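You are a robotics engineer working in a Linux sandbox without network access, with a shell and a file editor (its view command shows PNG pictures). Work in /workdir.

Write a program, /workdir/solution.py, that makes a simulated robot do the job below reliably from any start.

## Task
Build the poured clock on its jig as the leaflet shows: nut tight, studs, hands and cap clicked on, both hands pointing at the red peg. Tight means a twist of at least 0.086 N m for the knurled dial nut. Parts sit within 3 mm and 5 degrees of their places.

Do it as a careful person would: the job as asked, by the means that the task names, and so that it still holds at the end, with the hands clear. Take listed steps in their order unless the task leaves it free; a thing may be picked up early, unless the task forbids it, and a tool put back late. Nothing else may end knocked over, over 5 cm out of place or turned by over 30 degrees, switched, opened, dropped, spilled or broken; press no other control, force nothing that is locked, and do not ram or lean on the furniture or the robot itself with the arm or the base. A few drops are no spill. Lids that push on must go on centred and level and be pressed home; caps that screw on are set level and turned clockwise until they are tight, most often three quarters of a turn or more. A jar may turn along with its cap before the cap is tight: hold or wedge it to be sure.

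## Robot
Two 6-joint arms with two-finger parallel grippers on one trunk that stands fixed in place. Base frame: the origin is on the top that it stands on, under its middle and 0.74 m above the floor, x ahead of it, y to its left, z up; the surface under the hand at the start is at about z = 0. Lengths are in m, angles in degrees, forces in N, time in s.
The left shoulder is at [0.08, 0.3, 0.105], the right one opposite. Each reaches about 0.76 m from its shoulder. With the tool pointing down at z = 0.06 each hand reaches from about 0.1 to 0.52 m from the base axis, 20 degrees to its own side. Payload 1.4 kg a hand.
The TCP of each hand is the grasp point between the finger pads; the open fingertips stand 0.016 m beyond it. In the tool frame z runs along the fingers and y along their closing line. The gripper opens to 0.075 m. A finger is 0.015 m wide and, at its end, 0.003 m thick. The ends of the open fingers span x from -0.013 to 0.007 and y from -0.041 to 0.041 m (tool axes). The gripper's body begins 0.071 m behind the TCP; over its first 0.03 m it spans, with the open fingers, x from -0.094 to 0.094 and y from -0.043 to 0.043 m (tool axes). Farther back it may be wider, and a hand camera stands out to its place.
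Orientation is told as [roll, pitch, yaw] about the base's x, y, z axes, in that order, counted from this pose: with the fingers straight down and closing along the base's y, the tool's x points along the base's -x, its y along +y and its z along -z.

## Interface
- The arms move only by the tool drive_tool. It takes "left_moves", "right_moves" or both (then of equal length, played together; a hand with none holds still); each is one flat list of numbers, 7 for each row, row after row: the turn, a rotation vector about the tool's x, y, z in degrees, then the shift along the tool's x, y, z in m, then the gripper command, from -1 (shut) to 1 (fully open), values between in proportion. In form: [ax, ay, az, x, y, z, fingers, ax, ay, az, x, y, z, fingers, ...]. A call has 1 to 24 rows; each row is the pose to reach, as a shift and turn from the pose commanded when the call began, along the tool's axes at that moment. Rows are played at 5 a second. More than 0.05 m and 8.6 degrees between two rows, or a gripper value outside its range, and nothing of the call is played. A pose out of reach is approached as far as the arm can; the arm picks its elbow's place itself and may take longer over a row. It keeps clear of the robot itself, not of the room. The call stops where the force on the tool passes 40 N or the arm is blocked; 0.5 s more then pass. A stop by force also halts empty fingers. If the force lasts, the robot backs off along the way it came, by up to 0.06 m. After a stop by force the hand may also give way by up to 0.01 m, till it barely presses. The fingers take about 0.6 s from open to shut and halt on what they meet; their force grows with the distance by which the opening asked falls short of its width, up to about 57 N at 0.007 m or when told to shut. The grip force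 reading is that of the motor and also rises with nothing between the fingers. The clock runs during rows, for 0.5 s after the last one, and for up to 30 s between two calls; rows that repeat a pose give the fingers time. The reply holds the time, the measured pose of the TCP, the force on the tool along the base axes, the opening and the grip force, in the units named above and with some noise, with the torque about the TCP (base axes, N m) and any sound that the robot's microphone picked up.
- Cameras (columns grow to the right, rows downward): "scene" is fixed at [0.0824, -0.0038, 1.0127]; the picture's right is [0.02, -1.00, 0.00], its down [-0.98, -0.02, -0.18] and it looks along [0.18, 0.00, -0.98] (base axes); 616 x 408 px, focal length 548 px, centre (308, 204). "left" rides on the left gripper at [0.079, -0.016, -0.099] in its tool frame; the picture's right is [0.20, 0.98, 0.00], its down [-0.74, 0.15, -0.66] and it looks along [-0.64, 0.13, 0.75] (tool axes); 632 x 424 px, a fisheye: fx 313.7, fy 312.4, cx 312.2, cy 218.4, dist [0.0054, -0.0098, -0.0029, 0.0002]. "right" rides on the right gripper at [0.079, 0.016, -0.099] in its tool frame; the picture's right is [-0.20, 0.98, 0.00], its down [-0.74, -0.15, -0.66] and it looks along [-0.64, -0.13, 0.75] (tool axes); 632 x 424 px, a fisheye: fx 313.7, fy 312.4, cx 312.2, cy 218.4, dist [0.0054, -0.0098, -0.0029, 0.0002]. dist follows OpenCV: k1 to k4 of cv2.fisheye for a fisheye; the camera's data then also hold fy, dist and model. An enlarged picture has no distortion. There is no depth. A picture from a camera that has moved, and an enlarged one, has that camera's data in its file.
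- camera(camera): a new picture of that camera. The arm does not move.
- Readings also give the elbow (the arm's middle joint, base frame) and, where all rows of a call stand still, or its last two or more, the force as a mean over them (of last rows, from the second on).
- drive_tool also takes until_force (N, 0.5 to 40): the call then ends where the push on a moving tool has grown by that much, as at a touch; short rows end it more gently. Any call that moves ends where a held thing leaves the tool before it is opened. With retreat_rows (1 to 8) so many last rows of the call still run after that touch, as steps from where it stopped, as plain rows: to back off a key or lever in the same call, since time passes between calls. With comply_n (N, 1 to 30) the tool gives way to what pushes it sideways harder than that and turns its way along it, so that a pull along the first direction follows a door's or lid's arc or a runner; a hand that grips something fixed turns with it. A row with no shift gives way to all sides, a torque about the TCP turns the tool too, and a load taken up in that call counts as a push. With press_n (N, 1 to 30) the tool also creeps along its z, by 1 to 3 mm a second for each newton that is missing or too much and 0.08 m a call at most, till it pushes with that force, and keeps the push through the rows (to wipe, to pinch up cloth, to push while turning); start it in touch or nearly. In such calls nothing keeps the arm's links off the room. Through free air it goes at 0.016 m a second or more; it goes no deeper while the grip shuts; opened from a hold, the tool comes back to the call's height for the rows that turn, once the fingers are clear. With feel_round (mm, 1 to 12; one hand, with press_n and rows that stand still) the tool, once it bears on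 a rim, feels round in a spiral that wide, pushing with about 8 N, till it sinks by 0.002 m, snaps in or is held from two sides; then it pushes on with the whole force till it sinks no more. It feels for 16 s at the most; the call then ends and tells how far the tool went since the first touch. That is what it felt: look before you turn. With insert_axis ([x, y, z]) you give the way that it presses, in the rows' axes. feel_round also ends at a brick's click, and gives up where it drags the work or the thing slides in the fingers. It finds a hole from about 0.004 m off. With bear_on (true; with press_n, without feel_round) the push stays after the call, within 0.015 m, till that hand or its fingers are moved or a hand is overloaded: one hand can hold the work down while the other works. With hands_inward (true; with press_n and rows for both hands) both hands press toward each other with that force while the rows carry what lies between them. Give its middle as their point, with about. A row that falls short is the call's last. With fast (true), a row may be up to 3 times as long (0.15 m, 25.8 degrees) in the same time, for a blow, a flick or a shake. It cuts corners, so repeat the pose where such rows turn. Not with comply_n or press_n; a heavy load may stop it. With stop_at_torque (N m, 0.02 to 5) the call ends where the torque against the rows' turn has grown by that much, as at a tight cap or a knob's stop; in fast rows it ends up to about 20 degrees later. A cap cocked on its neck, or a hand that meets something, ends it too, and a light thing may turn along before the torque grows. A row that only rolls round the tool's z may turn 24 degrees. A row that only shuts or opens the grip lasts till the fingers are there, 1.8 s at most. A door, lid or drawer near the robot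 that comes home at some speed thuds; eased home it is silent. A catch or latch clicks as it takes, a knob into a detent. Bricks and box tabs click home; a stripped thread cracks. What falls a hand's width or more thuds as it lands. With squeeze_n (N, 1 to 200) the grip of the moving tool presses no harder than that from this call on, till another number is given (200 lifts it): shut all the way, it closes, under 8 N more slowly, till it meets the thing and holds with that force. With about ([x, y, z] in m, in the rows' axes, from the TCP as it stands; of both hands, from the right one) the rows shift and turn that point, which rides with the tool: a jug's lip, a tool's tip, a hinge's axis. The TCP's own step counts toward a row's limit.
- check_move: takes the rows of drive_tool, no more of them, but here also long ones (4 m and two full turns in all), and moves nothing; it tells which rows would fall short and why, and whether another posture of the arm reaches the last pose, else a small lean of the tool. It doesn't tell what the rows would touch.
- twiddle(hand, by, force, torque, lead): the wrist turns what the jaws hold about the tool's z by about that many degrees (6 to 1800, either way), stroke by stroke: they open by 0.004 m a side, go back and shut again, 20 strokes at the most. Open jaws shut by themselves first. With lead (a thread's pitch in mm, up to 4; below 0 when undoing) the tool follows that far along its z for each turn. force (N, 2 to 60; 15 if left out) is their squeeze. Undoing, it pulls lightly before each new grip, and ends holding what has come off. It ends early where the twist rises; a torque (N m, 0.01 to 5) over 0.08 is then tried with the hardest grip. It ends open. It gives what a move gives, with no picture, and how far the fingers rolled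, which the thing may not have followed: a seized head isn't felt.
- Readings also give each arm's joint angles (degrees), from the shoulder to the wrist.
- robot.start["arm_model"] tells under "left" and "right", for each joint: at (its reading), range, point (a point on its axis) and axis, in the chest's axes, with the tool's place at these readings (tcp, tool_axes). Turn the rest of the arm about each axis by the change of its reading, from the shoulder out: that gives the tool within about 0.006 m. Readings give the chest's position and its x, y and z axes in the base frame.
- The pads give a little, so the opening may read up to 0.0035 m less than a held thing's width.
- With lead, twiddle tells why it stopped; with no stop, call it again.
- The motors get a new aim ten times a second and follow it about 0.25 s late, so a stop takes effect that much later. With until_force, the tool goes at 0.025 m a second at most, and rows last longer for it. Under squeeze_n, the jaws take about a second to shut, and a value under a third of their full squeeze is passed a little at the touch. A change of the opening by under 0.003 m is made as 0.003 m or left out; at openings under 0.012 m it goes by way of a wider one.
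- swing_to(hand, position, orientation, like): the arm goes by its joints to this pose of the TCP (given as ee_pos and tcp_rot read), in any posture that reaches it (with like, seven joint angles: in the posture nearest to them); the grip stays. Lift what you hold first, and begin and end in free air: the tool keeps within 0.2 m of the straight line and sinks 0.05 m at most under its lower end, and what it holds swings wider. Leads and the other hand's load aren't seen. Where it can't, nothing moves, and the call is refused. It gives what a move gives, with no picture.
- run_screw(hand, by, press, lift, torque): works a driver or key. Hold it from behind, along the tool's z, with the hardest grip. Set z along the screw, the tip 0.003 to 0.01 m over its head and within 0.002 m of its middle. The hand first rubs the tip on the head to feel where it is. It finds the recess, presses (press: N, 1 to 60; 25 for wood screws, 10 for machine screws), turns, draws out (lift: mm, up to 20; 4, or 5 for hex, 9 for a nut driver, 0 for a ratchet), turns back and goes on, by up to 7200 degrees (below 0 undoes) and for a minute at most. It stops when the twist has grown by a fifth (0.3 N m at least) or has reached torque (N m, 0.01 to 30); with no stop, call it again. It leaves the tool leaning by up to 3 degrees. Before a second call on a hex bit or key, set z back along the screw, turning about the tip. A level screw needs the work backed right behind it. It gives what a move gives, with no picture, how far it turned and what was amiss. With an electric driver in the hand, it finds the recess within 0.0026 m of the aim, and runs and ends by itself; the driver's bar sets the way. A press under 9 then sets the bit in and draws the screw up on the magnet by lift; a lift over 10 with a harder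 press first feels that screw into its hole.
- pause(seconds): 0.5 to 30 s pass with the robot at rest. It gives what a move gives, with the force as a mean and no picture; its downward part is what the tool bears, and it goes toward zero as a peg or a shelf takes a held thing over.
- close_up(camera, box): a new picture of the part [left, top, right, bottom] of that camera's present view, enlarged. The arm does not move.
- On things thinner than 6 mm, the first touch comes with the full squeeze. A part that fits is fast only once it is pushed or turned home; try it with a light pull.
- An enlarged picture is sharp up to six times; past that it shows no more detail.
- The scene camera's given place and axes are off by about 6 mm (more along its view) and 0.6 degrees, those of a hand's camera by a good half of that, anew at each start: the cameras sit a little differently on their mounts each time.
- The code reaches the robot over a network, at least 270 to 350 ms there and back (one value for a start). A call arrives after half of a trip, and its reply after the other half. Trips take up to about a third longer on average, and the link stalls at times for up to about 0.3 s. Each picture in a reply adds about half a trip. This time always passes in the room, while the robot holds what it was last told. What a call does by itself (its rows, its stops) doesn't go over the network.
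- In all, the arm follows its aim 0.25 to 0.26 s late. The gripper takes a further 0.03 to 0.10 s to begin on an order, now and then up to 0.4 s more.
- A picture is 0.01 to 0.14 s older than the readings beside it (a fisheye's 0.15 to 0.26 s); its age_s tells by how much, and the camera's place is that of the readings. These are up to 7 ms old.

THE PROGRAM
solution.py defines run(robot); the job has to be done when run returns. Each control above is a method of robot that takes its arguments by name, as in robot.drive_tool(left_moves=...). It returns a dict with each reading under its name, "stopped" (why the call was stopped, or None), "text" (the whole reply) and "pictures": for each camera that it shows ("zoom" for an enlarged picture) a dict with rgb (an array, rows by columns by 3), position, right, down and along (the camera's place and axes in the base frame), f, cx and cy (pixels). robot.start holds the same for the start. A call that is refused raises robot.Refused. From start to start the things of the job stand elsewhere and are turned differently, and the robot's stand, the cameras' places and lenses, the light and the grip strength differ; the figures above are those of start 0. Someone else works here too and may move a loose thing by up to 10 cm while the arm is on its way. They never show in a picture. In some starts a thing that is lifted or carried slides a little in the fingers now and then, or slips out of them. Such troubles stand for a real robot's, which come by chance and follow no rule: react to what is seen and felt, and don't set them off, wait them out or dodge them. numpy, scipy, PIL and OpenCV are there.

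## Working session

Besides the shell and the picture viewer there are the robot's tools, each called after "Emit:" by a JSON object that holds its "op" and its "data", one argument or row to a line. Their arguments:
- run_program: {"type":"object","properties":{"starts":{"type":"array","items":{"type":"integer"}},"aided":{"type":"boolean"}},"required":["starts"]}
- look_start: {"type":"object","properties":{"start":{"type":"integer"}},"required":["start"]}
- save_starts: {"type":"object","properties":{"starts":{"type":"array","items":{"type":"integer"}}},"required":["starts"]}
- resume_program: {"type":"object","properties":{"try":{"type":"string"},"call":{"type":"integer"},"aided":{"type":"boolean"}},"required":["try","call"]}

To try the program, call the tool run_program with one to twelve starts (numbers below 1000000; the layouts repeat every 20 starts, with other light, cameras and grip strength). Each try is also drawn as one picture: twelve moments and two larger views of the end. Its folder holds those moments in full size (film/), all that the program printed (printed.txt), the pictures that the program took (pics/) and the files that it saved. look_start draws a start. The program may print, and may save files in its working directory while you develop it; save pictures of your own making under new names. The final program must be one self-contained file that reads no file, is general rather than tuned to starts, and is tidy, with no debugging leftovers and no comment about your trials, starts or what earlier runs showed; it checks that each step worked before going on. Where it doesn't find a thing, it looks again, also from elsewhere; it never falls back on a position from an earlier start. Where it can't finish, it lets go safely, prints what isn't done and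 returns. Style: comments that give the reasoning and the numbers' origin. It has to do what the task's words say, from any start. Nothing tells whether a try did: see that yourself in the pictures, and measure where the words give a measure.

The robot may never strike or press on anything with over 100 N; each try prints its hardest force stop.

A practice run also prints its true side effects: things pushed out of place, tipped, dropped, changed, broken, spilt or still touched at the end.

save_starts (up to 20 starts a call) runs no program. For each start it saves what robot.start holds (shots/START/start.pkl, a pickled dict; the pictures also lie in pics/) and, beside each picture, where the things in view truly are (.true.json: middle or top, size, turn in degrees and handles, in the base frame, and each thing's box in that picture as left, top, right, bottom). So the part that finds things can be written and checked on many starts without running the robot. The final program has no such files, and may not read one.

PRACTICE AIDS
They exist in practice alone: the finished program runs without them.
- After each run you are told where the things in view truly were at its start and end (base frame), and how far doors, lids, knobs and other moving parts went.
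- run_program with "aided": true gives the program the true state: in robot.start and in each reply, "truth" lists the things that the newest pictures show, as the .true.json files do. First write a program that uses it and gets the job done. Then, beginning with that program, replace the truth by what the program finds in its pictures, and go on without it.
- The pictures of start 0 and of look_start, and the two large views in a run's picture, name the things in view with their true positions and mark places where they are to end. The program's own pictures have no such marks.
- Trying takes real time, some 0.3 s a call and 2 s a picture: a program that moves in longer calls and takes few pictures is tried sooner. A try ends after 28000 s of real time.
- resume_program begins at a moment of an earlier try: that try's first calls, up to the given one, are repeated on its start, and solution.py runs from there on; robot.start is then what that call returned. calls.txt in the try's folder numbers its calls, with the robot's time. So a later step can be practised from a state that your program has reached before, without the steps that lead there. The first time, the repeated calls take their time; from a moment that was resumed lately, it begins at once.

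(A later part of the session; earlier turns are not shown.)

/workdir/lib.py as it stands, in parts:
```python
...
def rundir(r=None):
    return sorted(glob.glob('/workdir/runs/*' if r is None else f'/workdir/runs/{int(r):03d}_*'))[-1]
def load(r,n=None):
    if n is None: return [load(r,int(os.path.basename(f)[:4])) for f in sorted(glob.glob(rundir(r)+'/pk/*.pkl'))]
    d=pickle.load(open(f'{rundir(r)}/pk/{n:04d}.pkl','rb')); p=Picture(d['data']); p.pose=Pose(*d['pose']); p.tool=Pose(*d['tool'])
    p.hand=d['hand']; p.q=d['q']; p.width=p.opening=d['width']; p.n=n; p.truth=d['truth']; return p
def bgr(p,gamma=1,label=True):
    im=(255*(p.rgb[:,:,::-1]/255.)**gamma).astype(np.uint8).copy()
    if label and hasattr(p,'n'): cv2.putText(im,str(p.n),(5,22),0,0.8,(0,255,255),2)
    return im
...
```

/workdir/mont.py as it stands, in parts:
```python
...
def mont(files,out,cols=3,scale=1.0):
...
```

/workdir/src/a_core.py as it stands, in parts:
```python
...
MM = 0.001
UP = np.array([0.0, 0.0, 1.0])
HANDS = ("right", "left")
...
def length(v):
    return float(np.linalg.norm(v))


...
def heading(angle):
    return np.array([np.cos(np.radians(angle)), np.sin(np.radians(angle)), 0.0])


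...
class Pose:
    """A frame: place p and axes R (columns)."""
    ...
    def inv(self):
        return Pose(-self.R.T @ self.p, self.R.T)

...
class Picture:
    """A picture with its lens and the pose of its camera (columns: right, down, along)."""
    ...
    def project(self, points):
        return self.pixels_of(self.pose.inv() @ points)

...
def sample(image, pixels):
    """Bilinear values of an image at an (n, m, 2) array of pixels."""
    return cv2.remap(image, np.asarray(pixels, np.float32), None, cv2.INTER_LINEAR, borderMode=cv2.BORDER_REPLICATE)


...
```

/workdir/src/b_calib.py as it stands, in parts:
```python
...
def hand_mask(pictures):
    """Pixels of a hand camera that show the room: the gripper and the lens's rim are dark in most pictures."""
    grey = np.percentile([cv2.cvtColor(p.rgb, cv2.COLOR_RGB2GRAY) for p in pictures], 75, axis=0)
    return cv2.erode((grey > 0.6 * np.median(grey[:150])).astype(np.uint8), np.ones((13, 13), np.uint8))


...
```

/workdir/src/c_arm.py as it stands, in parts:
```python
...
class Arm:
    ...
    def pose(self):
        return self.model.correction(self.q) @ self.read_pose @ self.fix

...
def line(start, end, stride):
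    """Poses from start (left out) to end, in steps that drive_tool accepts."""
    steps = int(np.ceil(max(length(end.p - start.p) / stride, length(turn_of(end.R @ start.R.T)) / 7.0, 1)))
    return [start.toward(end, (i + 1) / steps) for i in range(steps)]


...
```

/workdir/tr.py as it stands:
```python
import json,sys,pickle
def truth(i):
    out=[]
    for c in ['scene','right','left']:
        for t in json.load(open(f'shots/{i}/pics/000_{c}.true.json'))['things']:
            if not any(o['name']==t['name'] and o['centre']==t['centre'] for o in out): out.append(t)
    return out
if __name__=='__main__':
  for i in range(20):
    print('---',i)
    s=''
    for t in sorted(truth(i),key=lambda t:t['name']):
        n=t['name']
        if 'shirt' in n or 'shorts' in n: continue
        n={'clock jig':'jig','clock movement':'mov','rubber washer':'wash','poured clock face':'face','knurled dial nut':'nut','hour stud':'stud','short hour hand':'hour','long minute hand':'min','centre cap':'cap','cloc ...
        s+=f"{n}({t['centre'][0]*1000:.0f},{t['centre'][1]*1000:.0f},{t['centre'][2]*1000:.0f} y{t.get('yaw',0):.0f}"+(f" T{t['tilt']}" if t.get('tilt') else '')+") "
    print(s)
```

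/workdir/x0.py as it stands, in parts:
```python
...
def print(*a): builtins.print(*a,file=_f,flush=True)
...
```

```bash
cd /workdir && cat src/b_calib.py | head -160; python3 tr.py; cat sh.py mont.py lg.sh
```

```text
# ---------------------------------------------------------------- self-calibration

def hand_mask(pictures):
    """Pixels of a hand camera that show the room: the gripper and the lens's rim are dark in most pictures."""
    grey = np.percentile([cv2.cvtColor(p.rgb, cv2.COLOR_RGB2GRAY) for p in pictures], 75, axis=0)
    return cv2.erode((grey > 0.6 * np.median(grey[:150])).astype(np.uint8), np.ones((13, 13), np.uint8))


def landmarks(picture, mask):
    """SIFT points as (pixels, descriptors): of the plain picture, and of the table seen as from straight above."""
    sift = cv2.SIFT_create(900, contrastThreshold=0.02, enable_precise_upscale=True)
    grey = cv2.cvtColor(picture.rgb, cv2.COLOR_RGB2GRAY)
    step, half = 0.8 * MM, 420
    def table(pixels):
        offset = (pixels - half) * [step, -step]
        return flat(picture.pose.p, 0.01) + np.concatenate([offset, 0 * offset[..., :1]], -1)
    grid = np.stack(np.meshgrid(np.arange(2 * half), np.arange(2 * half)), -1)
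    source = picture.project(table(grid)).astype(np.float32)
    seen = cv2.remap(mask, source, None, cv2.INTER_NEAREST) * (np.linalg.norm(grid - half, axis=-1) < half)
    plan = cv2.remap(grey, source, None, cv2.INTER_CUBIC)
    found = []
    for image, valid, back in ((grey, mask, lambda uv: uv),
                               (plan, cv2.erode(seen.astype(np.uint8), np.ones((9, 9), np.uint8)),
                                lambda uv: picture.project(table(uv)))):
        points, descriptors = sift.detectAndCompute(image, valid)
        if len(points) < 2:
            found.append((np.zeros((0, 3)), np.zeros((0, 128), np.float32)))
        else:
            found.append((picture.rays(back(np.array([p.pt for p in points]))), descriptors))
    return found


def tracks_between(pictures):
    """Points seen in three or more pictures, as arrays of (track, picture, ray)."""
    masks = {hand: hand_mask([p for p in pictures if p.hand == hand]) for hand in {p.hand for p in pictures}}
    marks = [landmarks(p, masks[p.hand]) for p in pictures]
    parent = {}
    def root(key):
        while parent.setdefault(key, key) != key:
            key = parent[key]
        return key
    matcher = cv2.BFMatcher()
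    for i, j in itertools.combinations(range(len(pictures)), 2):
        pairs = []
        for kind in (0, 1):
            if min(len(marks[i][kind][0]), len(marks[j][kind][0])) > 1:
                pairs += [(kind, m.queryIdx, m.trainIdx)
                          for m, other in matcher.knnMatch(marks[i][kind][1], marks[j][kind][1], k=2)
                          if m.distance < 0.7 * other.distance]
        if len(pairs) < 15:
            continue
        a = np.array([marks[i][kind][0][m] for kind, m, _ in pairs])
        b = np.array([marks[j][kind][0][n] for kind, _, n in pairs])
        _, agree = cv2.findEssentialMat(a[:, :2] / a[:, 2:], b[:, :2] / b[:, 2:], np.eye(3), cv2.RANSAC, 0.999, 0.003)
        if agree is not None and agree.sum() >= 12:
            for kind, m, n in itertools.compress(pairs, agree.ravel()):
                parent[root((i, kind, m))] = root((j, kind, n))
    groups = {}
    for key in list(parent):
        groups.setdefault(root(key), []).append(key)
    groups = [g for g in groups.values() if len(g) >= 3 and len({key[0] for key in g}) == len(g)]
    seen = [(track, i, marks[i][kind][0][m]) for track, group in enumerate(groups) for i, kind, m in group]
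    return [np.array(column) for column in zip(*seen)]


def adjust_bundle(pictures, models, tracks):
    """Fit both arms' errors so that the pictures agree on the points they share, with the table at z = 0.

    Each picture may also lie a little off the model, as the joints have play.
    Returns the median miss in pixels.
    """
    track, shot, ray = tracks
    count, n, k = track.max() + 1, len(pictures), len(ERROR_MEAN)
    spread = np.r_[np.tile(ERROR_SPREAD, 2), np.tile([0.07, 0.07, 0.15, 0.5 * MM, 0.5 * MM, 0.3 * MM], n)]
    mean = np.r_[np.tile(ERROR_MEAN, 2), np.zeros(6 * n)]
    state = np.zeros(len(spread))  # in units of the spread

    def cameras():
        """Poses, and their derivatives (turn in radians, shift) by the state."""
        values, poses, slope = mean + state * spread, [], np.zeros((n, 6, len(state)))
        for i, picture in enumerate(pictures):
            first, own = k * HANDS.index(picture.hand), slice(2 * k + 6 * i, 2 * k + 6 * i + 6)
            errors, model = values[first:first + k], models[picture.hand]
            pose = model.camera(picture.q, picture.given, errors)
            if i not in slopes:
                nudged = [model.camera(picture.q, picture.given, errors + d) for d in np.diag(0.01 * ERROR_SPREAD)]
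                slopes[i] = 100 * np.array([np.r_[np.radians(turn_of(c.R @ pose.R.T)), c.p - pose.p] for c in nudged]).T
            slope[i, :, first:first + k] = slopes[i]
            slope[i, :, own] = np.diag(np.r_[np.radians(spread[own][:3]), spread[own][3:]])
            poses.append(Pose(pose.p + values[own][3:], turn(values[own][:3]) @ pose.R))
        return np.array([c.R for c in poses]), np.array([c.p for c in poses]), slope

    def home_miss(state):
        """The readings are good to some millimetres at the start pose; that ties the fit to the base frame."""
        errors = (mean + state * spread)[:2 * k].reshape(2, k)
        return np.ravel([models[hand].correction(models[hand].home, own) @ models[hand].tool.p - models[hand].tool.p
                         for hand, own in zip(HANDS, errors)]) / (4 * MM)

    def by_track(values):
        total = np.zeros((count,) + values.shape[1:])
        np.add.at(total, track, values)
        return total

    slopes, points = {}, None
    home_slope = np.array([home_miss(d) - home_miss(state) for d in 0.01 * np.eye(len(state))]).T / 0.01
    # The limit beyond which a miss (radians) counts as a false match shrinks as the fit settles.
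    for lap, limit in enumerate([0.05] * 3 + [0.015] * 3 + [0.005] * 3 + [0.002] * 7):
        R, p, slope = cameras()
        sight = np.einsum("nij,nj->ni", R[shot], ray)
        if lap < 4:
            across = np.eye(3) - sight[:, :, None] * sight[:, None, :]
            points = np.linalg.solve(by_track(across) + 1e-4 * np.eye(3),
                                     by_track(across @ p[shot][..., None]) + [[0.35e-4], [0], [0]])[..., 0]
        toward = points[track] - p[shot]
        far = np.maximum(np.linalg.norm(toward, axis=1), 0.05)
        miss = unit(toward) - sight
        size = np.linalg.norm(miss, axis=1)
        weight = 1 / np.sqrt(1 + (size / limit) ** 2) / max(0.002, limit / 3)
        by_point = (np.eye(3) - toward[:, :, None] * toward[:, None, :] / far[:, None, None] ** 2)
        by_point *= (weight / far)[:, None, None]
        by_camera = np.concatenate([skew(sight) * weight[:, None, None], -by_point], 2)
        miss = (miss * weight[:, None])[..., None]
        point_normal = by_track(by_point.transpose(0, 2, 1) @ by_point) + 4 * np.eye(3)
        point_pull = by_track(by_point.transpose(0, 2, 1) @ miss)
        if lap >= 7:
            # The paint spots are the largest cluster of points near the table's level: hold them to z = 0.
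            level = points[:, 2]
            low = level[np.abs(level) < 0.015] if lap < 12 else np.zeros(1)
            top = low[np.argmax((np.abs(low[:, None] - low) < 2 * MM).sum(1))]
            on_table = (np.abs(level - top) < (3 if lap < 12 else 1.5) * MM) / (1 * MM) ** 2
            point_normal[:, 2, 2] += on_table
            point_pull[:, 2, 0] += on_table * level
        # Schur complement: the points are eliminated, leaving a small system in the state.
        camera_normal, camera_pull, mixed = np.zeros((n, 6, n, 6)), np.zeros((n, 6, 1)), np.zeros((count, n, 6, 3))
        np.add.at(camera_normal, (shot, slice(None), shot), by_camera.transpose(0, 2, 1) @ by_camera)
        np.add.at(camera_pull, shot, by_camera.transpose(0, 2, 1) @ miss)
        mixed[track, shot] = by_camera.transpose(0, 2, 1) @ by_point
        mixed, inverse = mixed.reshape(count, 6 * n, 3), np.linalg.inv(point_normal)
        normal = camera_normal.reshape(6 * n, -1) - np.tensordot(mixed @ inverse, mixed, ([0, 2], [0, 2]))
        pull = camera_pull.ravel() - (mixed @ inverse @ point_pull).sum(0).ravel()
        slope = slope.reshape(6 * n, -1)
        step = -np.linalg.solve(slope.T @ normal @ slope + home_slope.T @ home_slope + np.eye(len(state)),
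                                slope.T @ pull + home_slope.T @ home_miss(state) + state)
        state = state + step
        points = points - (inverse @ (point_pull + mixed.transpose(0, 2, 1) @ (slope @ step)[:, None]))[..., 0]
    for i, hand in enumerate(HANDS):
        models[hand].errors = (mean + state * spread)[i * k:(i + 1) * k]
    for picture, axes, place in zip(pictures, *cameras()[:2]):
        picture.pose = Pose(place, axes)
    note("bundle", count, len(track), "table", int((on_table > 0).sum()), "play rms", state[2 * k:].reshape(-1, 6).std(0),
         "\n per pic", np.bincount(shot[size < 0.003], minlength=n), "\n z", np.histogram(points[points[:, 0] < 0.44, 2] / MM, np.arange(-3.5, 40))[0])
    return float(np.median(size) * pictures[0].focal[0])
--- 0
cap(346,-339,14 y39) fb(302,239,16 y-92) jig(312,-3,23 y-90) mov(385,-183,36 y-146) pb(328,-249,11 y-89) stud(247,-156,20 y-89) stud(247,-198,20 y-89) stud(248,-240,20 y-89) stud(275,-307,16 y-120 T92) nut(255,-336,13 y-89) min(379,-303,20 y-89) face(302,239,34 y-92) wash(308,-250,18 y-89) hour(392,-248,20 y-89) 
--- 1
cap(270,-443,5 y-121) fb(328,250,16 y-108) jig(312,-53,23 y-90) mov(323,-222,36 y-113) pb(327,-303,11 y-90) stud(247,-208,20 y-90) stud(247,-250,20 y-90) stud(152,-271,7 y89 T180) stud(270,-341,16 y59) nut(249,-406,13 y7) min(377,-358,20 y-90) face(328,250,34 y-108) wash(307,-303,18 y-90) hour(391,-303,20 y-90) 
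--- 2
cap(329,-409,5 y-14) fb(316,258,16 y-109) jig(327,-29,23 y94) mov(357,-171,36 y-90) pb(327,-253,11 y-90) stud(287,-175,16 y162) stud(247,-200,20 y-90) stud(269,-281,16 y-32) stud(244,-314,16 y6 T91) nut(234,-344,13 y-153) min(377,-308,20 y-90) face(316,258,34 y-109) wash(307,-253,18 y-90) hour(391,-253,20 y-90) 
--- 3
cap(318,-417,6 y6 T88) fb(301,237,16 y-102) jig(312,-3,23 y-90) mov(256,-409,32 y171 T10) pb(327,-253,11 y-90) stud(285,-175,16 y-2) stud(247,-200,20 y-90) stud(247,-242,20 y-90) stud(247,-284,20 y-90) nut(252,-338,13 y-90) min(377,-308,20 y-90) face(301,237,34 y-102) wash(307,-253,18 y-90) hour(391,-253,20 y-90) 
--- 4
cap(266,-316,5 y-65) fb(261,364,16 y-113) jig(262,97,23 y-90) clock leaflet(529,126,133 y-93) mov(336,-74,36 y-82) pb(277,-153,11 y-90) stud(119,-49,7 y-98 T92) stud(221,-111,16 y-95) stud(197,-142,20 y-90) stud(205,-216,16 y-2 T91) nut(202,-238,13 y-90) min(327,-208,20 y-90) face(261,364,34 y-113) wash(257,-153,18 y-90) hour(341,-153,20 y-90) 
--- 5
cap(308,-400,14 y-93) fb(327,168,16 y-85) jig(312,-53,23 y-90) mov(319,-225,36 y-2) pb(332,-306,11 y-93) stud(256,-208,20 y-93) stud(254,-250,20 y-93) stud(252,-292,20 y-93) stud(294,-368,16 y-75) nut(253,-388,13 y-93) min(380,-364,20 y-93) face(327,168,34 y-85) wash(312,-306,18 y-93) hour(396,-309,20 y-93) 
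--- 6
cap(291,-302,14 y52) fb(308,227,16 y-99) jig(312,-3,23 y-90) mov(369,-418,27 y-15) pb(327,-253,11 y-90) stud(247,-158,20 y-90) stud(247,-200,20 y-90) stud(247,-242,20 y-90) stud(247,-284,20 y-90) nut(252,-338,13 y-90) min(377,-308,20 y-90) face(308,227,34 y-99) wash(307,-253,18 y-90) hour(391,-253,20 y-90) 
--- 7
cap(290,-418,14 y76) fb(331,251,16 y-105) jig(273,-54,23 y-108) mov(338,-199,36 y5) pb(327,-303,11 y-90) stud(247,-208,20 y-90) stud(162,-245,7 y161 T180) stud(247,-292,20 y-90) stud(150,-321,7 y89 T92) nut(252,-388,13 y-90) min(377,-358,20 y-90) face(331,251,34 y-105) wash(307,-303,18 y-90) hour(391,-303,20 y-90) 
--- 8
cap(297,-359,14 y-122) fb(307,264,16 y-89) jig(312,-3,23 y-90) mov(366,-180,36 y77) pb(327,-253,11 y-90) stud(247,-158,20 y-90) stud(247,-200,20 y-90) stud(247,-242,20 y-90) stud(247,-284,20 y-90) nut(252,-338,13 y-90) min(377,-308,20 y-90) face(307,264,34 y-89) wash(307,-253,18 y-90) hour(391,-253,20 y-90) 
--- 9
cap(320,-417,5 y150) fb(287,260,16 y-77) jig(312,-3,23 y-90) mov(375,-154,36 y-73) pb(327,-253,11 y-90) stud(247,-158,20 y-90) stud(247,-200,20 y-90) stud(145,-250,7 y-113 T92) stud(277,-303,16 y-10) nut(227,-343,13 y50) min(377,-308,20 y-90) face(287,260,34 y-77) wash(307,-253,18 y-90) hour(391,-253,20 y-90) 
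--- 10
cap(333,-392,14 y82) fb(314,256,16 y-107) jig(289,0,23 y-171) mov(342,-167,36 y-76) pb(326,-265,11 y-94) stud(253,-165,20 y-94) stud(175,-192,7 y97 T92) stud(247,-249,20 y-94) stud(244,-291,20 y-94) nut(260,-346,13 y-130) min(373,-324,20 y-94) face(314,256,34 y-107) wash(306,-264,18 y-94) hour(391,-270,20 y-94) 
--- 11
cap(328,-326,14 y-140) fb(332,333,16 y-86) jig(312,47,23 y-90) mov(373,-124,36 y-96) pb(334,-203,11 y-96) stud(304,-125,16 y174) stud(260,-142,20 y-96) stud(298,-176,16 y-88 T180) stud(227,-242,16 y-8) nut(261,-299,13 y21) min(378,-263,20 y-96) face(332,333,34 y-86) wash(314,-201,18 y-96) hour(398,-210,20 y-96) 
--- 12
cap(306,-369,14 y-134) fb(331,228,16 y-73) jig(312,-3,23 y-90) mov(386,-181,36 y100) pb(327,-253,11 y-90) stud(247,-158,20 y-90) stud(247,-200,20 y-90) stud(247,-242,20 y-90) stud(225,-299,16 y14) nut(252,-338,13 y-90) min(377,-308,20 y-90) face(331,228,34 y-73) wash(307,-253,18 y-90) hour(391,-253,20 y-90) 
--- 13
cap(331,-356,14 y7) fb(312,281,16 y-53) jig(334,1,23 y-96) mov(314,-172,36 y166) pb(326,-248,11 y-85) stud(278,-159,16 y175 T180) stud(241,-202,20 y-85) stud(270,-250,16 y153) stud(229,-302,16 y-150) nut(274,-365,13 y-132) min(381,-298,20 y-85) face(312,281,34 y-53) wash(306,-249,18 y-85) hour(390,-242,20 y-85) 
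--- 14
cap(285,-419,14 y88) fb(276,209,16 y-99) jig(273,-48,23 y115) mov(260,-220,36 y76) pb(277,-303,11 y-90) stud(197,-208,20 y-90) stud(197,-250,20 y-90) stud(197,-292,20 y-90) stud(227,-342,16 y-38) nut(202,-388,13 y-90) min(327,-358,20 y-90) face(276,209,34 y-99) wash(257,-303,18 y-90) hour(341,-303,20 y-90) 
--- 15
cap(292,-459,5 y160) fb(281,226,16 y-68) jig(243,-33,23 y-100) mov(272,-200,36 y-67) pb(277,-303,11 y-90) stud(197,-208,20 y-90) stud(197,-250,20 y-90) stud(197,-292,20 y-90) stud(227,-351,16 y-42) nut(202,-388,13 y-90) min(327,-358,20 y-90) face(281,226,34 y-68) wash(257,-303,18 y-90) hour(341,-303,20 y-90) 
--- 16
cap(267,-278,14 y25) fb(235,306,16 y-97) jig(262,47,23 y-90) mov(328,-110,36 y161) pb(284,-205,11 y-92) stud(248,-111,16 y135 T180) stud(232,-151,16 y82) stud(204,-191,20 y-92) stud(196,-263,16 y179 T91) nut(205,-287,13 y-92) min(332,-262,20 y-92) face(235,306,34 y-97) wash(264,-204,18 y-92) hour(348,-208,20 y-92) 
--- 17
cap(272,-405,5 y56) fb(283,213,16 y-97) jig(312,-3,23 y-90) mov(365,-417,32 y-113 T8) pb(327,-253,11 y-90) stud(247,-158,20 y-90) stud(247,-200,20 y-90) stud(247,-242,20 y-90) stud(247,-284,20 y-90) nut(273,-324,13 y-132) min(377,-308,20 y-90) face(283,213,34 y-97) wash(307,-253,18 y-90) hour(391,-253,20 y-90) 
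--- 18
cap(319,-397,5 y93) fb(296,265,16 y-76) jig(325,24,23 y93) mov(341,-175,36 y22) pb(329,-246,11 y-87) stud(244,-156,20 y-87) stud(272,-191,16 y68) stud(249,-240,20 y-87) stud(251,-281,20 y-87) nut(244,-320,13 y55) min(382,-298,20 y-87) face(296,265,34 y-76) wash(309,-247,18 y-87) hour(393,-242,20 y-87) 
--- 19
cap(315,-259,14 y71) fb(293,273,16 y-79) jig(312,47,23 y-90) mov(357,-121,36 y-90) pb(327,-203,11 y-90) stud(275,-103,16 y167) stud(247,-150,20 y-90) stud(247,-192,20 y-90) stud(247,-234,20 y-90) nut(229,-302,13 y52) min(377,-258,20 y-90) face(293,273,34 y-79) wash(307,-203,18 y-90) hour(391,-203,20 y-90) 
import sys
from lib import *
# sh.py run cols scale n... : montage of pictures (all if none; negative = last n)
r=None if sys.argv[1]=='-' else sys.argv[1]; ns=[int(x) for x in sys.argv[4:]]
allns=[int(os.path.basename(f)[:4]) for f in sorted(glob.glob(rundir(r)+'/pk/*.pkl'))]
if not ns: ns=allns
elif ns[0]<0: ns=allns[ns[0]:]
elif len(ns)==3 and ns[1]==0: ns=[n for n in allns if ns[0]<=n<=ns[2]]
ims=[]
for n in ns:
    im=bgr(load(r,n),.8); f=f'{rundir(r)}/pk/{n:04d}.ov'
    if os.path.exists(f) and not os.environ.get('NOOV'):
        for i,uv in enumerate(pickle.load(open(f,'rb'))): dots(im,uv,[(0,255,0),(255,0,255),(0,128,255),(255,255,0)][i%4])
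    ims.append(im)
mont(ims,'v/a.png',int(sys.argv[2]),float(sys.argv[3])); print(ns)
import sys,cv2,numpy as np
def mont(files,out,cols=3,scale=1.0):
    ims=[cv2.imread(f) if isinstance(f,str) else f for f in files]
    h=max(i.shape[0] for i in ims); w=max(i.shape[1] for i in ims)
    t=[]
    for f,i in zip(files,ims):
        c=np.zeros((h,w,3),np.uint8); c[:i.shape[0],:i.shape[1]]=i
        if isinstance(f,str): cv2.putText(c,f.split('/')[-1][:-4],(4,16),0,0.55,(0,255,255),1,cv2.LINE_AA)
        t.append(c)
    cols=min(cols,len(t))
    while len(t)%cols: t.append(np.zeros((h,w,3),np.uint8))
    m=np.vstack([np.hstack(t[r:r+cols]) for r in range(0,len(t),cols)])
    if scale!=1: m=cv2.resize(m,None,fx=scale,fy=scale,interpolation=cv2.INTER_AREA if scale<1 else cv2.INTER_CUBIC)
    cv2.imwrite(out,m)
if __name__=='__main__':
    mont(sys.argv[4:],sys.argv[1],int(sys.argv[2]),float(sys.argv[3]))
#!/bin/bash
d=$(ls -d /workdir/runs/* | tail -1); [ -n "$1" ] && d=$(ls -d /workdir/runs/$1* | tail -1)
grep -v FINGER $d/dbg.txt | cut -c1-200; grep -E "squeeze|press_n|twiddle|stopped=[^N]|\['" $d/calls.log | grep -v close_up | sed -E 's/last=\[[^]]*\]//; s/wall=[0-9.]+//' | cut -c1-600
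```

```bash
cd /workdir && cat >> lib.py <<'EOF'
def survey_of(n):
    d=pickle.load(open(f'/workdir/sv/{n}.pkl','rb')); out=[]
    for k,(p_,R_) in d['poses'].items():
        e=pickle.load(open(f"{d['dir']}/pk/{k:04d}.pkl",'rb')); p=Picture(e['data']); p.pose=Pose(p_,R_); p.hand=e['hand']; p.q=e['q']; p.n=k; p.opening=e['width']
        p.tool=Pose(*e['tool']); p.tool=p.pose@Pose(*e['pose']).inv()@p.tool; out.append(p)
    return out
EOF
python3 - <<'EOF'
from lib import *
P=survey_of(7)
mont([bgr(p) for p in P[:13]][:12],'v/a.png',3,0.9)
EOF
```

```text
(no output)
```

View /workdir/v/a.png

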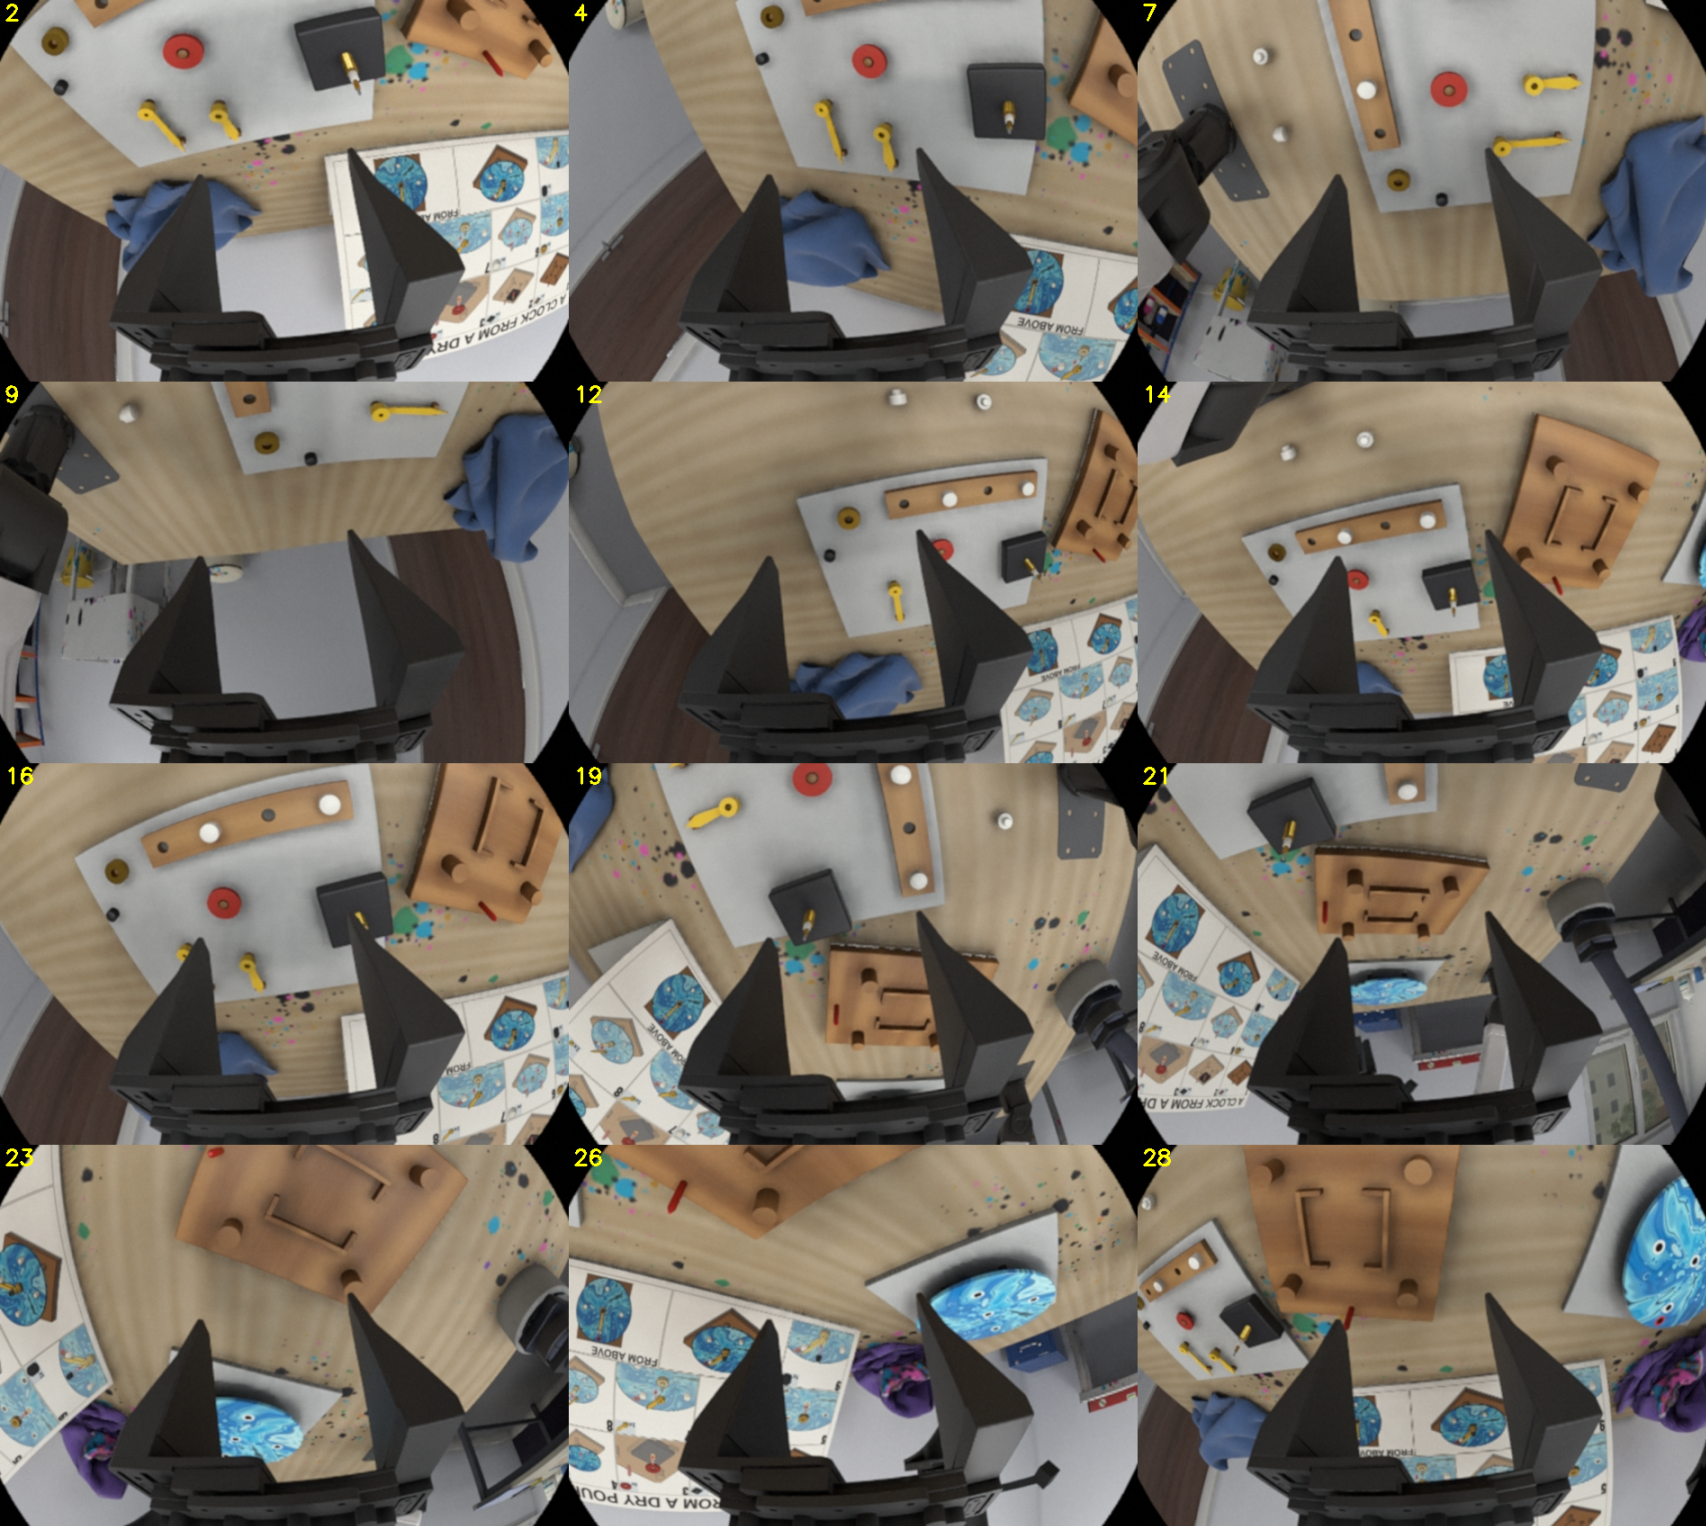

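```bash
cd /workdir && cat > t10.py <<'EOF'
from lib import *
import time
X=np.arange(.06,.50,.001); Y=np.arange(-.54,.50,.001)
def plan(p,z,mask):
    G=np.stack(np.meshgrid(X,Y,indexing='ij'),-1); G=np.dstack([G,np.full(G.shape[:2],z)])
    uv=p.project(G).astype(np.float32)
    d=np.linalg.norm(G-p.pose.p,axis=2); res=d*d/(p.pose.p[2]-z)/p.focal[0]
    ok=cv2.remap(mask,uv,None,cv2.INTER_NEAREST)>0
    return sample(p.rgb,uv),ok*(res<.0016)/res**2
ims=[]
for n in [0,1,2,3,4,5,7,9,10,11]:
    P=survey_of(n); M={h:hand_mask([p for p in P if p.hand==h]) for h in HANDS}
    t=time.time(); V=[plan(p,.016,M[p.hand]) for p in P]; 
    W=np.array([w for _,w in V]); I=np.array([i for i,_ in V],np.float32); I[W==0]=np.nan
    im=np.nan_to_num(np.nanmedian(I,0)).astype(np.uint8)[::-1,::-1,::-1]; print(time.time()-t)
    ims.append(np.ascontiguousarray(im)); cv2.putText(ims[-1],str(n),(5,25),0,1,(0,255,255),2)
mont(ims,'v/a.png',2,.85)
EOF
python3 t10.py 2>/dev/null
```

```text
5.576552629470825
5.447952508926392
4.766919851303101
4.526565790176392
4.037549734115601
4.065009832382202
3.98408842086792
4.08713698387146
4.164893627166748
4.224507808685303
```

View /workdir/v/a.png

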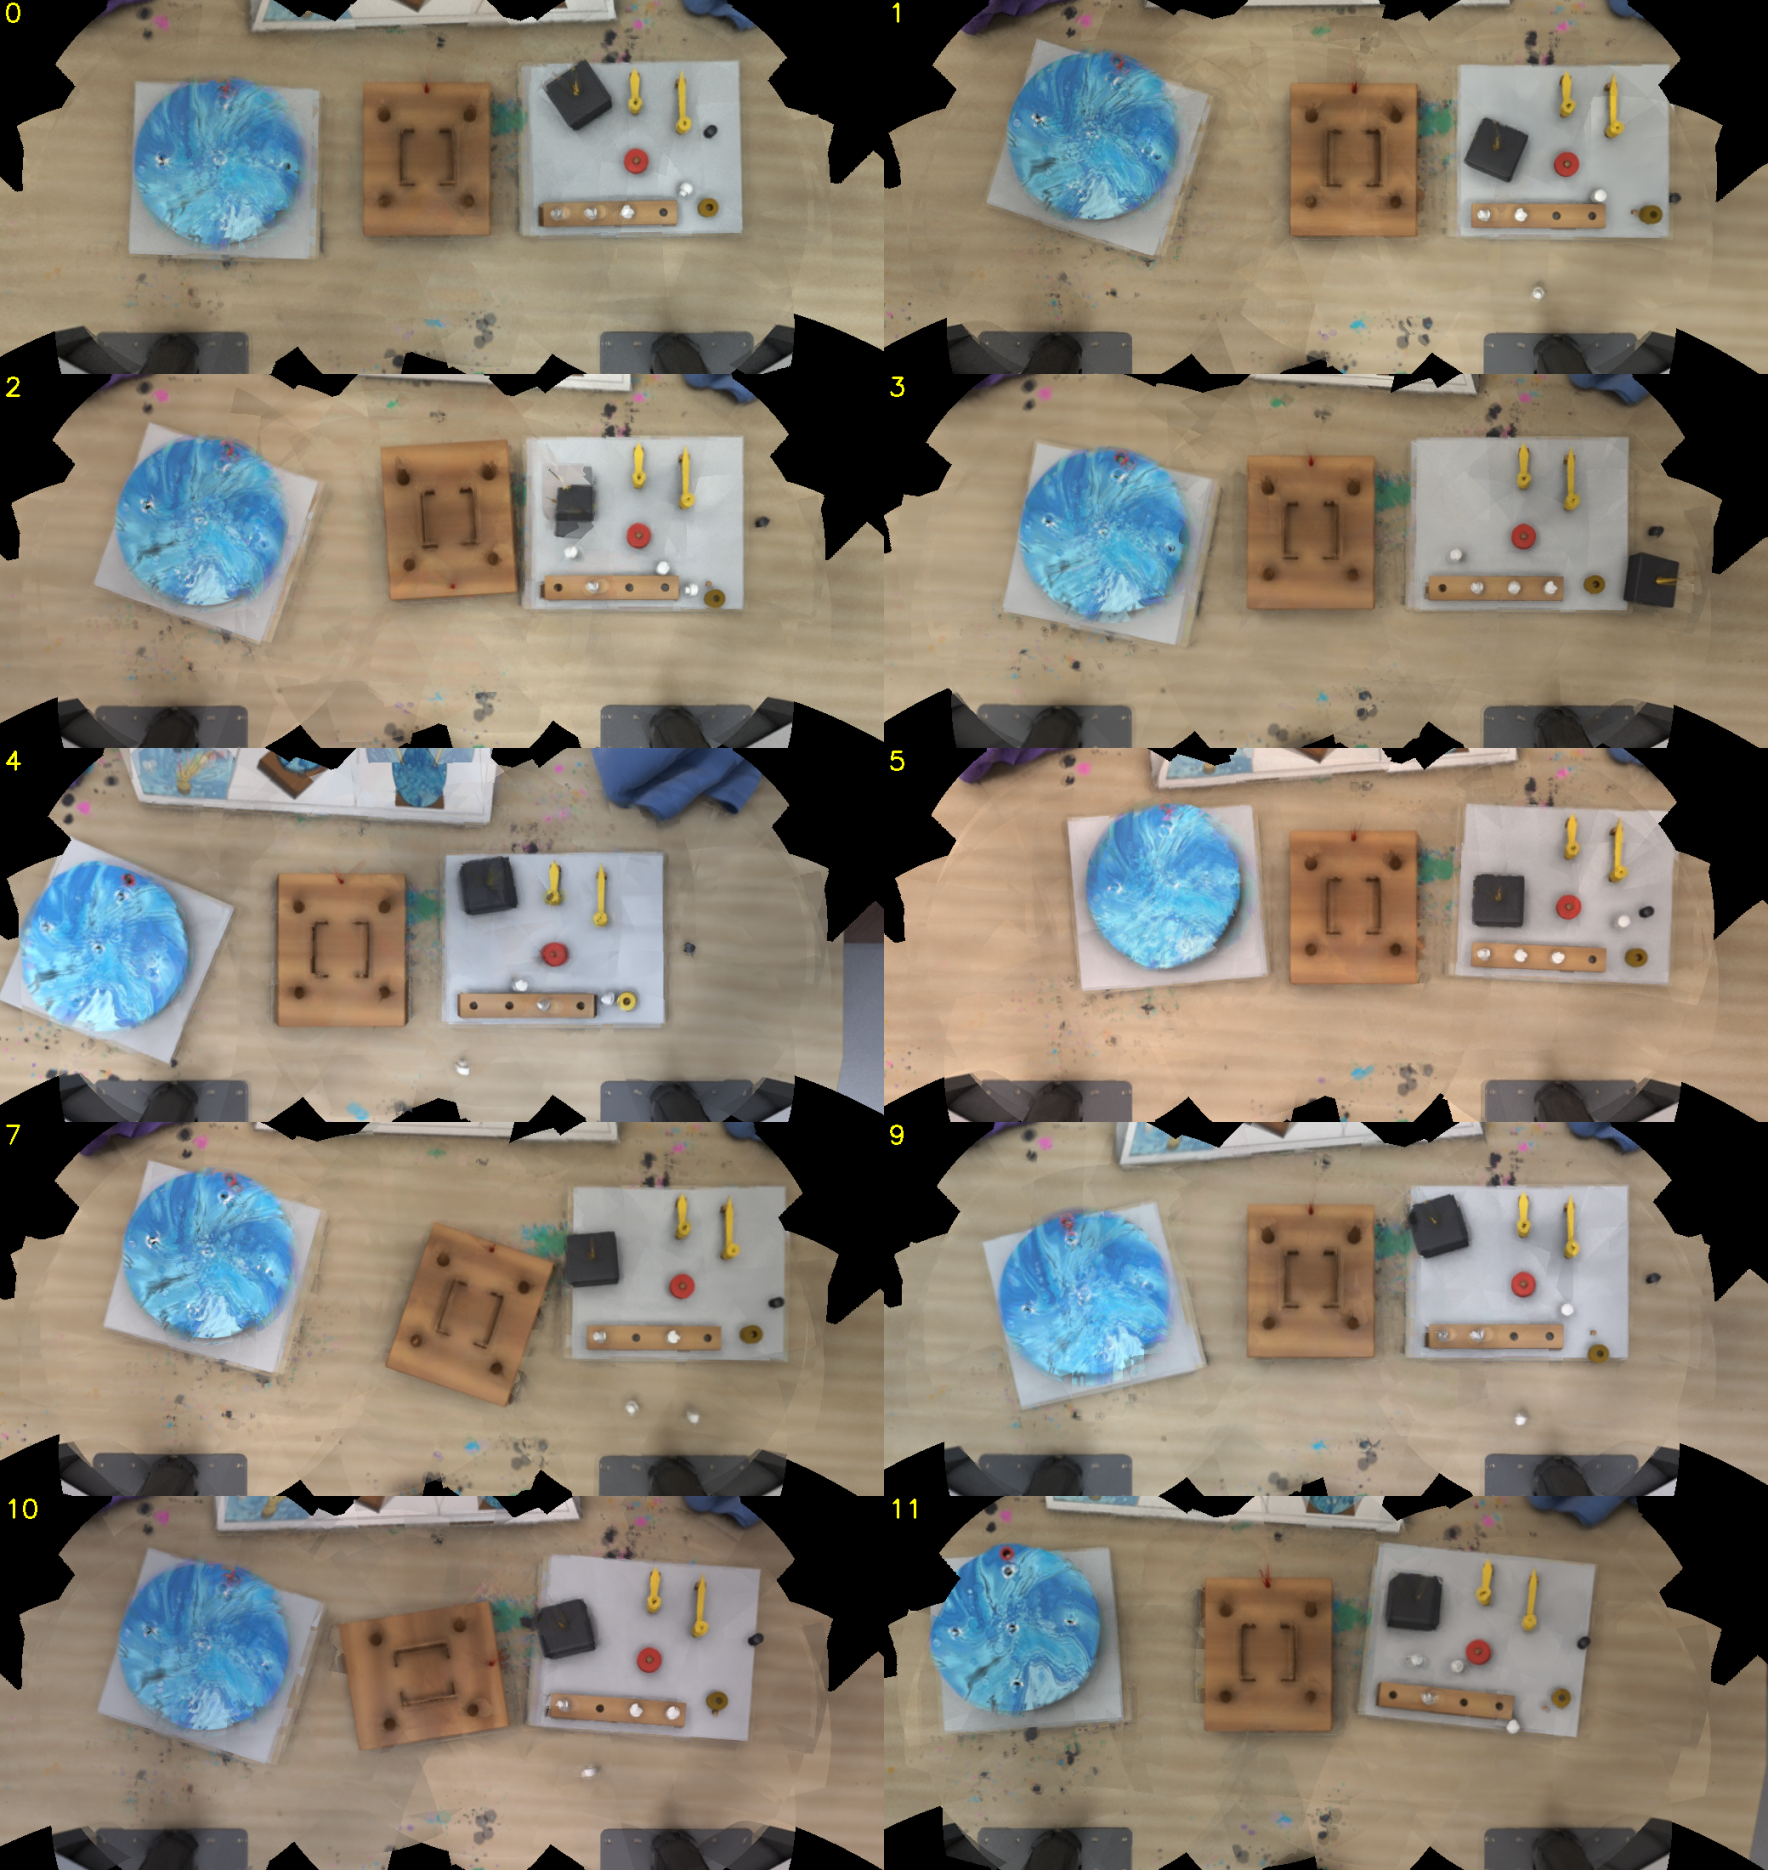

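```bash
cd /workdir && cat > t11.py <<'EOF'
from lib import *
from tr import truth
X=np.arange(.10,.46,.004); Y=np.arange(-.54,.50,.004)
G=np.stack(np.meshgrid(X,Y,indexing='ij'),-1); G=np.dstack([G,np.zeros(G.shape[:2])])
A=np.array([[1/3,1/3,1/3],[1,-1,0],[0,1,-1]])
res={}
for n in [0,1,2,3,4,5,7,9,10,11]:
    P=survey_of(n); M={h:hand_mask([p for p in P if p.hand==h]) for h in HANDS}; T=truth(n)
    ref={}
    for h in HANDS:
        v=[]
        for p in P:
            if p.hand!=h: continue
            uv=p.project(G).astype(np.float32); ok=cv2.remap(M[h],uv,None,cv2.INTER_NEAREST)>0
            v.append(np.log(sample(p.rgb,uv)[ok]+8.)@A.T)
        ref[h]=np.median(np.vstack(v),0)
    print(n,ref)
    for t in T:
        nm=t['name']; c=np.array(t['centre']); y=t.get('yaw',0)+90
        ring=lambda r,z:c+np.array([heading(a)*r+UP*z for a in range(0,360,30)])
        pts={'clock jig':lambda:ring(.06,-.005),'clock movement':lambda:ring(.02,-.011),'rubber washer':lambda:ring(.009,.002),'poured clock face':lambda:ring(.045,.002),'knurled dial nut':lambda:ring(.0075,.004),'hour stud':lambda:ring(.003,.004),'short hour hand':lambda:c+np.outer(np.linspace(0,.01,12),heading(y))-UP*.002,'centre cap':lambda:ring(.002,.002),'clock parts board':lambda:ring(.03,-.002)+heading(y+90)*.04}.get(nm)
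        if pts is None: continue
        v=[]
        for p in P:
            uv=p.project(pts()[None]).astype(np.float32); ok=cv2.remap(M[p.hand],uv,None,cv2.INTER_NEAREST)>0
            if length(p.pose.p-c)<.33: v.append(np.log(sample(p.rgb,uv)[ok]+8.)@A.T-ref[p.hand])
        v=np.vstack(v); res.setdefault(nm,[]).append(np.percentile(v,[25,50,75],axis=0))
for k,v in res.items():
    v=np.array(v); print(k,'median',np.median(v[:,1],0),'min',v[:,1].min(0),'max',v[:,1].max(0),'q25min',v[:,0].min(0),'q75max',v[:,2].max(0))
EOF
python3 t11.py
```

```text
0 {'right': array([4.98, 0.06, 0.18]), 'left': array([4.9 , 0.1 , 0.21])}
1 {'right': array([5.04, 0.09, 0.2 ]), 'left': array([4.89, 0.11, 0.22])}
2 {'right': array([5.11, 0.08, 0.17]), 'left': array([5.  , 0.13, 0.18])}
3 {'right': array([4.9 , 0.11, 0.2 ]), 'left': array([5.03, 0.11, 0.19])}
4 {'right': array([4.99, 0.06, 0.1 ]), 'left': array([5.05, 0.09, 0.13])}
5 {'right': array([5.05, 0.15, 0.18]), 'left': array([5.15, 0.17, 0.18])}
7 {'right': array([4.95, 0.1 , 0.19]), 'left': array([5.09, 0.12, 0.16])}
9 {'right': array([5.05, 0.1 , 0.13]), 'left': array([5.05, 0.06, 0.14])}
10 {'right': array([4.97, 0.14, 0.14]), 'left': array([4.87, 0.11, 0.13])}
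11 {'right': array([4.89, 0.13, 0.2 ]), 'left': array([4.84, 0.09, 0.19])}
clock jig median [-0.29  0.19  0.17] min [-0.31  0.18  0.16] max [-0.19  0.2   0.18] q25min [-0.41  0.17  0.12] q75max [-0.12  0.22  0.21]
clock movement median [-0.84 -0.09 -0.22] min [-1.02 -0.1  -0.22] max [-0.73 -0.07 -0.18] q25min [-1.14 -0.11 -0.23] q75max [ 0.21 -0.05 -0.17]
rubber washer median [-0.48  0.86 -0.06] min [-0.58  0.84 -0.07] max [-0.43  0.87 -0.05] q25min [-0.65  0.78 -0.08] q75max [-0.32  0.9  -0.03]
poured clock face median [-0.06 -0.69 -0.39] min [-0.13 -0.75 -0.45] max [ 0.07 -0.59 -0.34] q25min [-0.24 -0.86 -0.55] q75max [ 0.25 -0.53 -0.29]
knurled dial nut median [-0.66  0.14  0.73] min [-0.7   0.1   0.55] max [-0.2   0.16  0.79] q25min [-0.81 -0.    0.26] q75max [0.3  0.17 0.83]
hour stud median [ 0.47 -0.1  -0.16] min [ 0.24 -0.12 -0.17] max [ 0.57 -0.08 -0.12] q25min [-0.   -0.15 -0.18] q75max [ 0.59 -0.06 -0.11]
short hour hand median [-0.02  0.08  0.86] min [-0.13  0.05  0.8 ] max [0.05 0.08 0.88] q25min [-0.2 -0.   0.7] q75max [0.13 0.09 0.95]
centre cap median [-0.91 -0.09 -0.21] min [-1.14 -0.1  -0.23] max [-0.69 -0.08 -0.18] q25min [-1.24 -0.11 -0.24] q75max [-0.52 -0.06 -0.17]
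clock parts board median [ 0.16 -0.1  -0.18] min [-0.01 -0.11 -0.19] max [ 0.23 -0.1  -0.17] q25min [-0.71 -0.12 -0.2 ] q75max [ 0.35 -0.09 -0.16]
```

```bash
cd /workdir && python3 - <<'EOF'
from lib import *
import glob
def plan(p,z,X,Y):
    G=np.stack(np.meshgrid(X,Y,indexing='ij'),-1); G=np.dstack([G,np.full(G.shape[:2],z)])
    return sample(p.rgb,p.project(G))
P=survey_of(9); X=np.arange(.2,.45,.00025); Y=np.arange(-.40,-.10,.00025)
ims=[]
for i,z in ((6,.0175),(5,.009)):
    im=np.ascontiguousarray(plan(P[i],z,X,Y)[::-1,::-1,::-1])
    for x in np.arange(-120,121,20):
        r=int((.45-(.327+x*MM))/.00025); cv2.line(im,(0,r),(1200,r),(0,255,0),1); cv2.putText(im,str(x),(0,r-2),0,.5,(0,0,255),1)
    for y in np.arange(-140,141,20):
        c=int((-.10-(-.253+y*MM))/.00025); cv2.line(im,(c,0),(c,1000),(0,255,0),1); cv2.putText(im,str(y),(c+2,14),0,.5,(0,0,255),1)
    ims.append(im)
mont(ims,'v/a.png',2,.75)
ns=[int(f[-8:-4]) for f in sorted(glob.glob(rundir(21)+'/pk/*.pkl'))]; print(ns)
EOF
```

```text
[264, 267, 269, 271, 273, 275, 277, 285, 290, 293, 295, 297, 300, 302, 304, 307, 314, 319, 322, 324, 326, 328, 330, 332, 338, 343, 346, 348, 350, 352, 354, 356, 358, 363, 368, 371, 373, 375, 378, 380, 382, 384, 387, 393, 397, 399, 402, 404, 406, 409, 411, 413, 420, 424, 426, 429, 431, 433, 436, 438, 440, 442, 445, 455, 459]
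```

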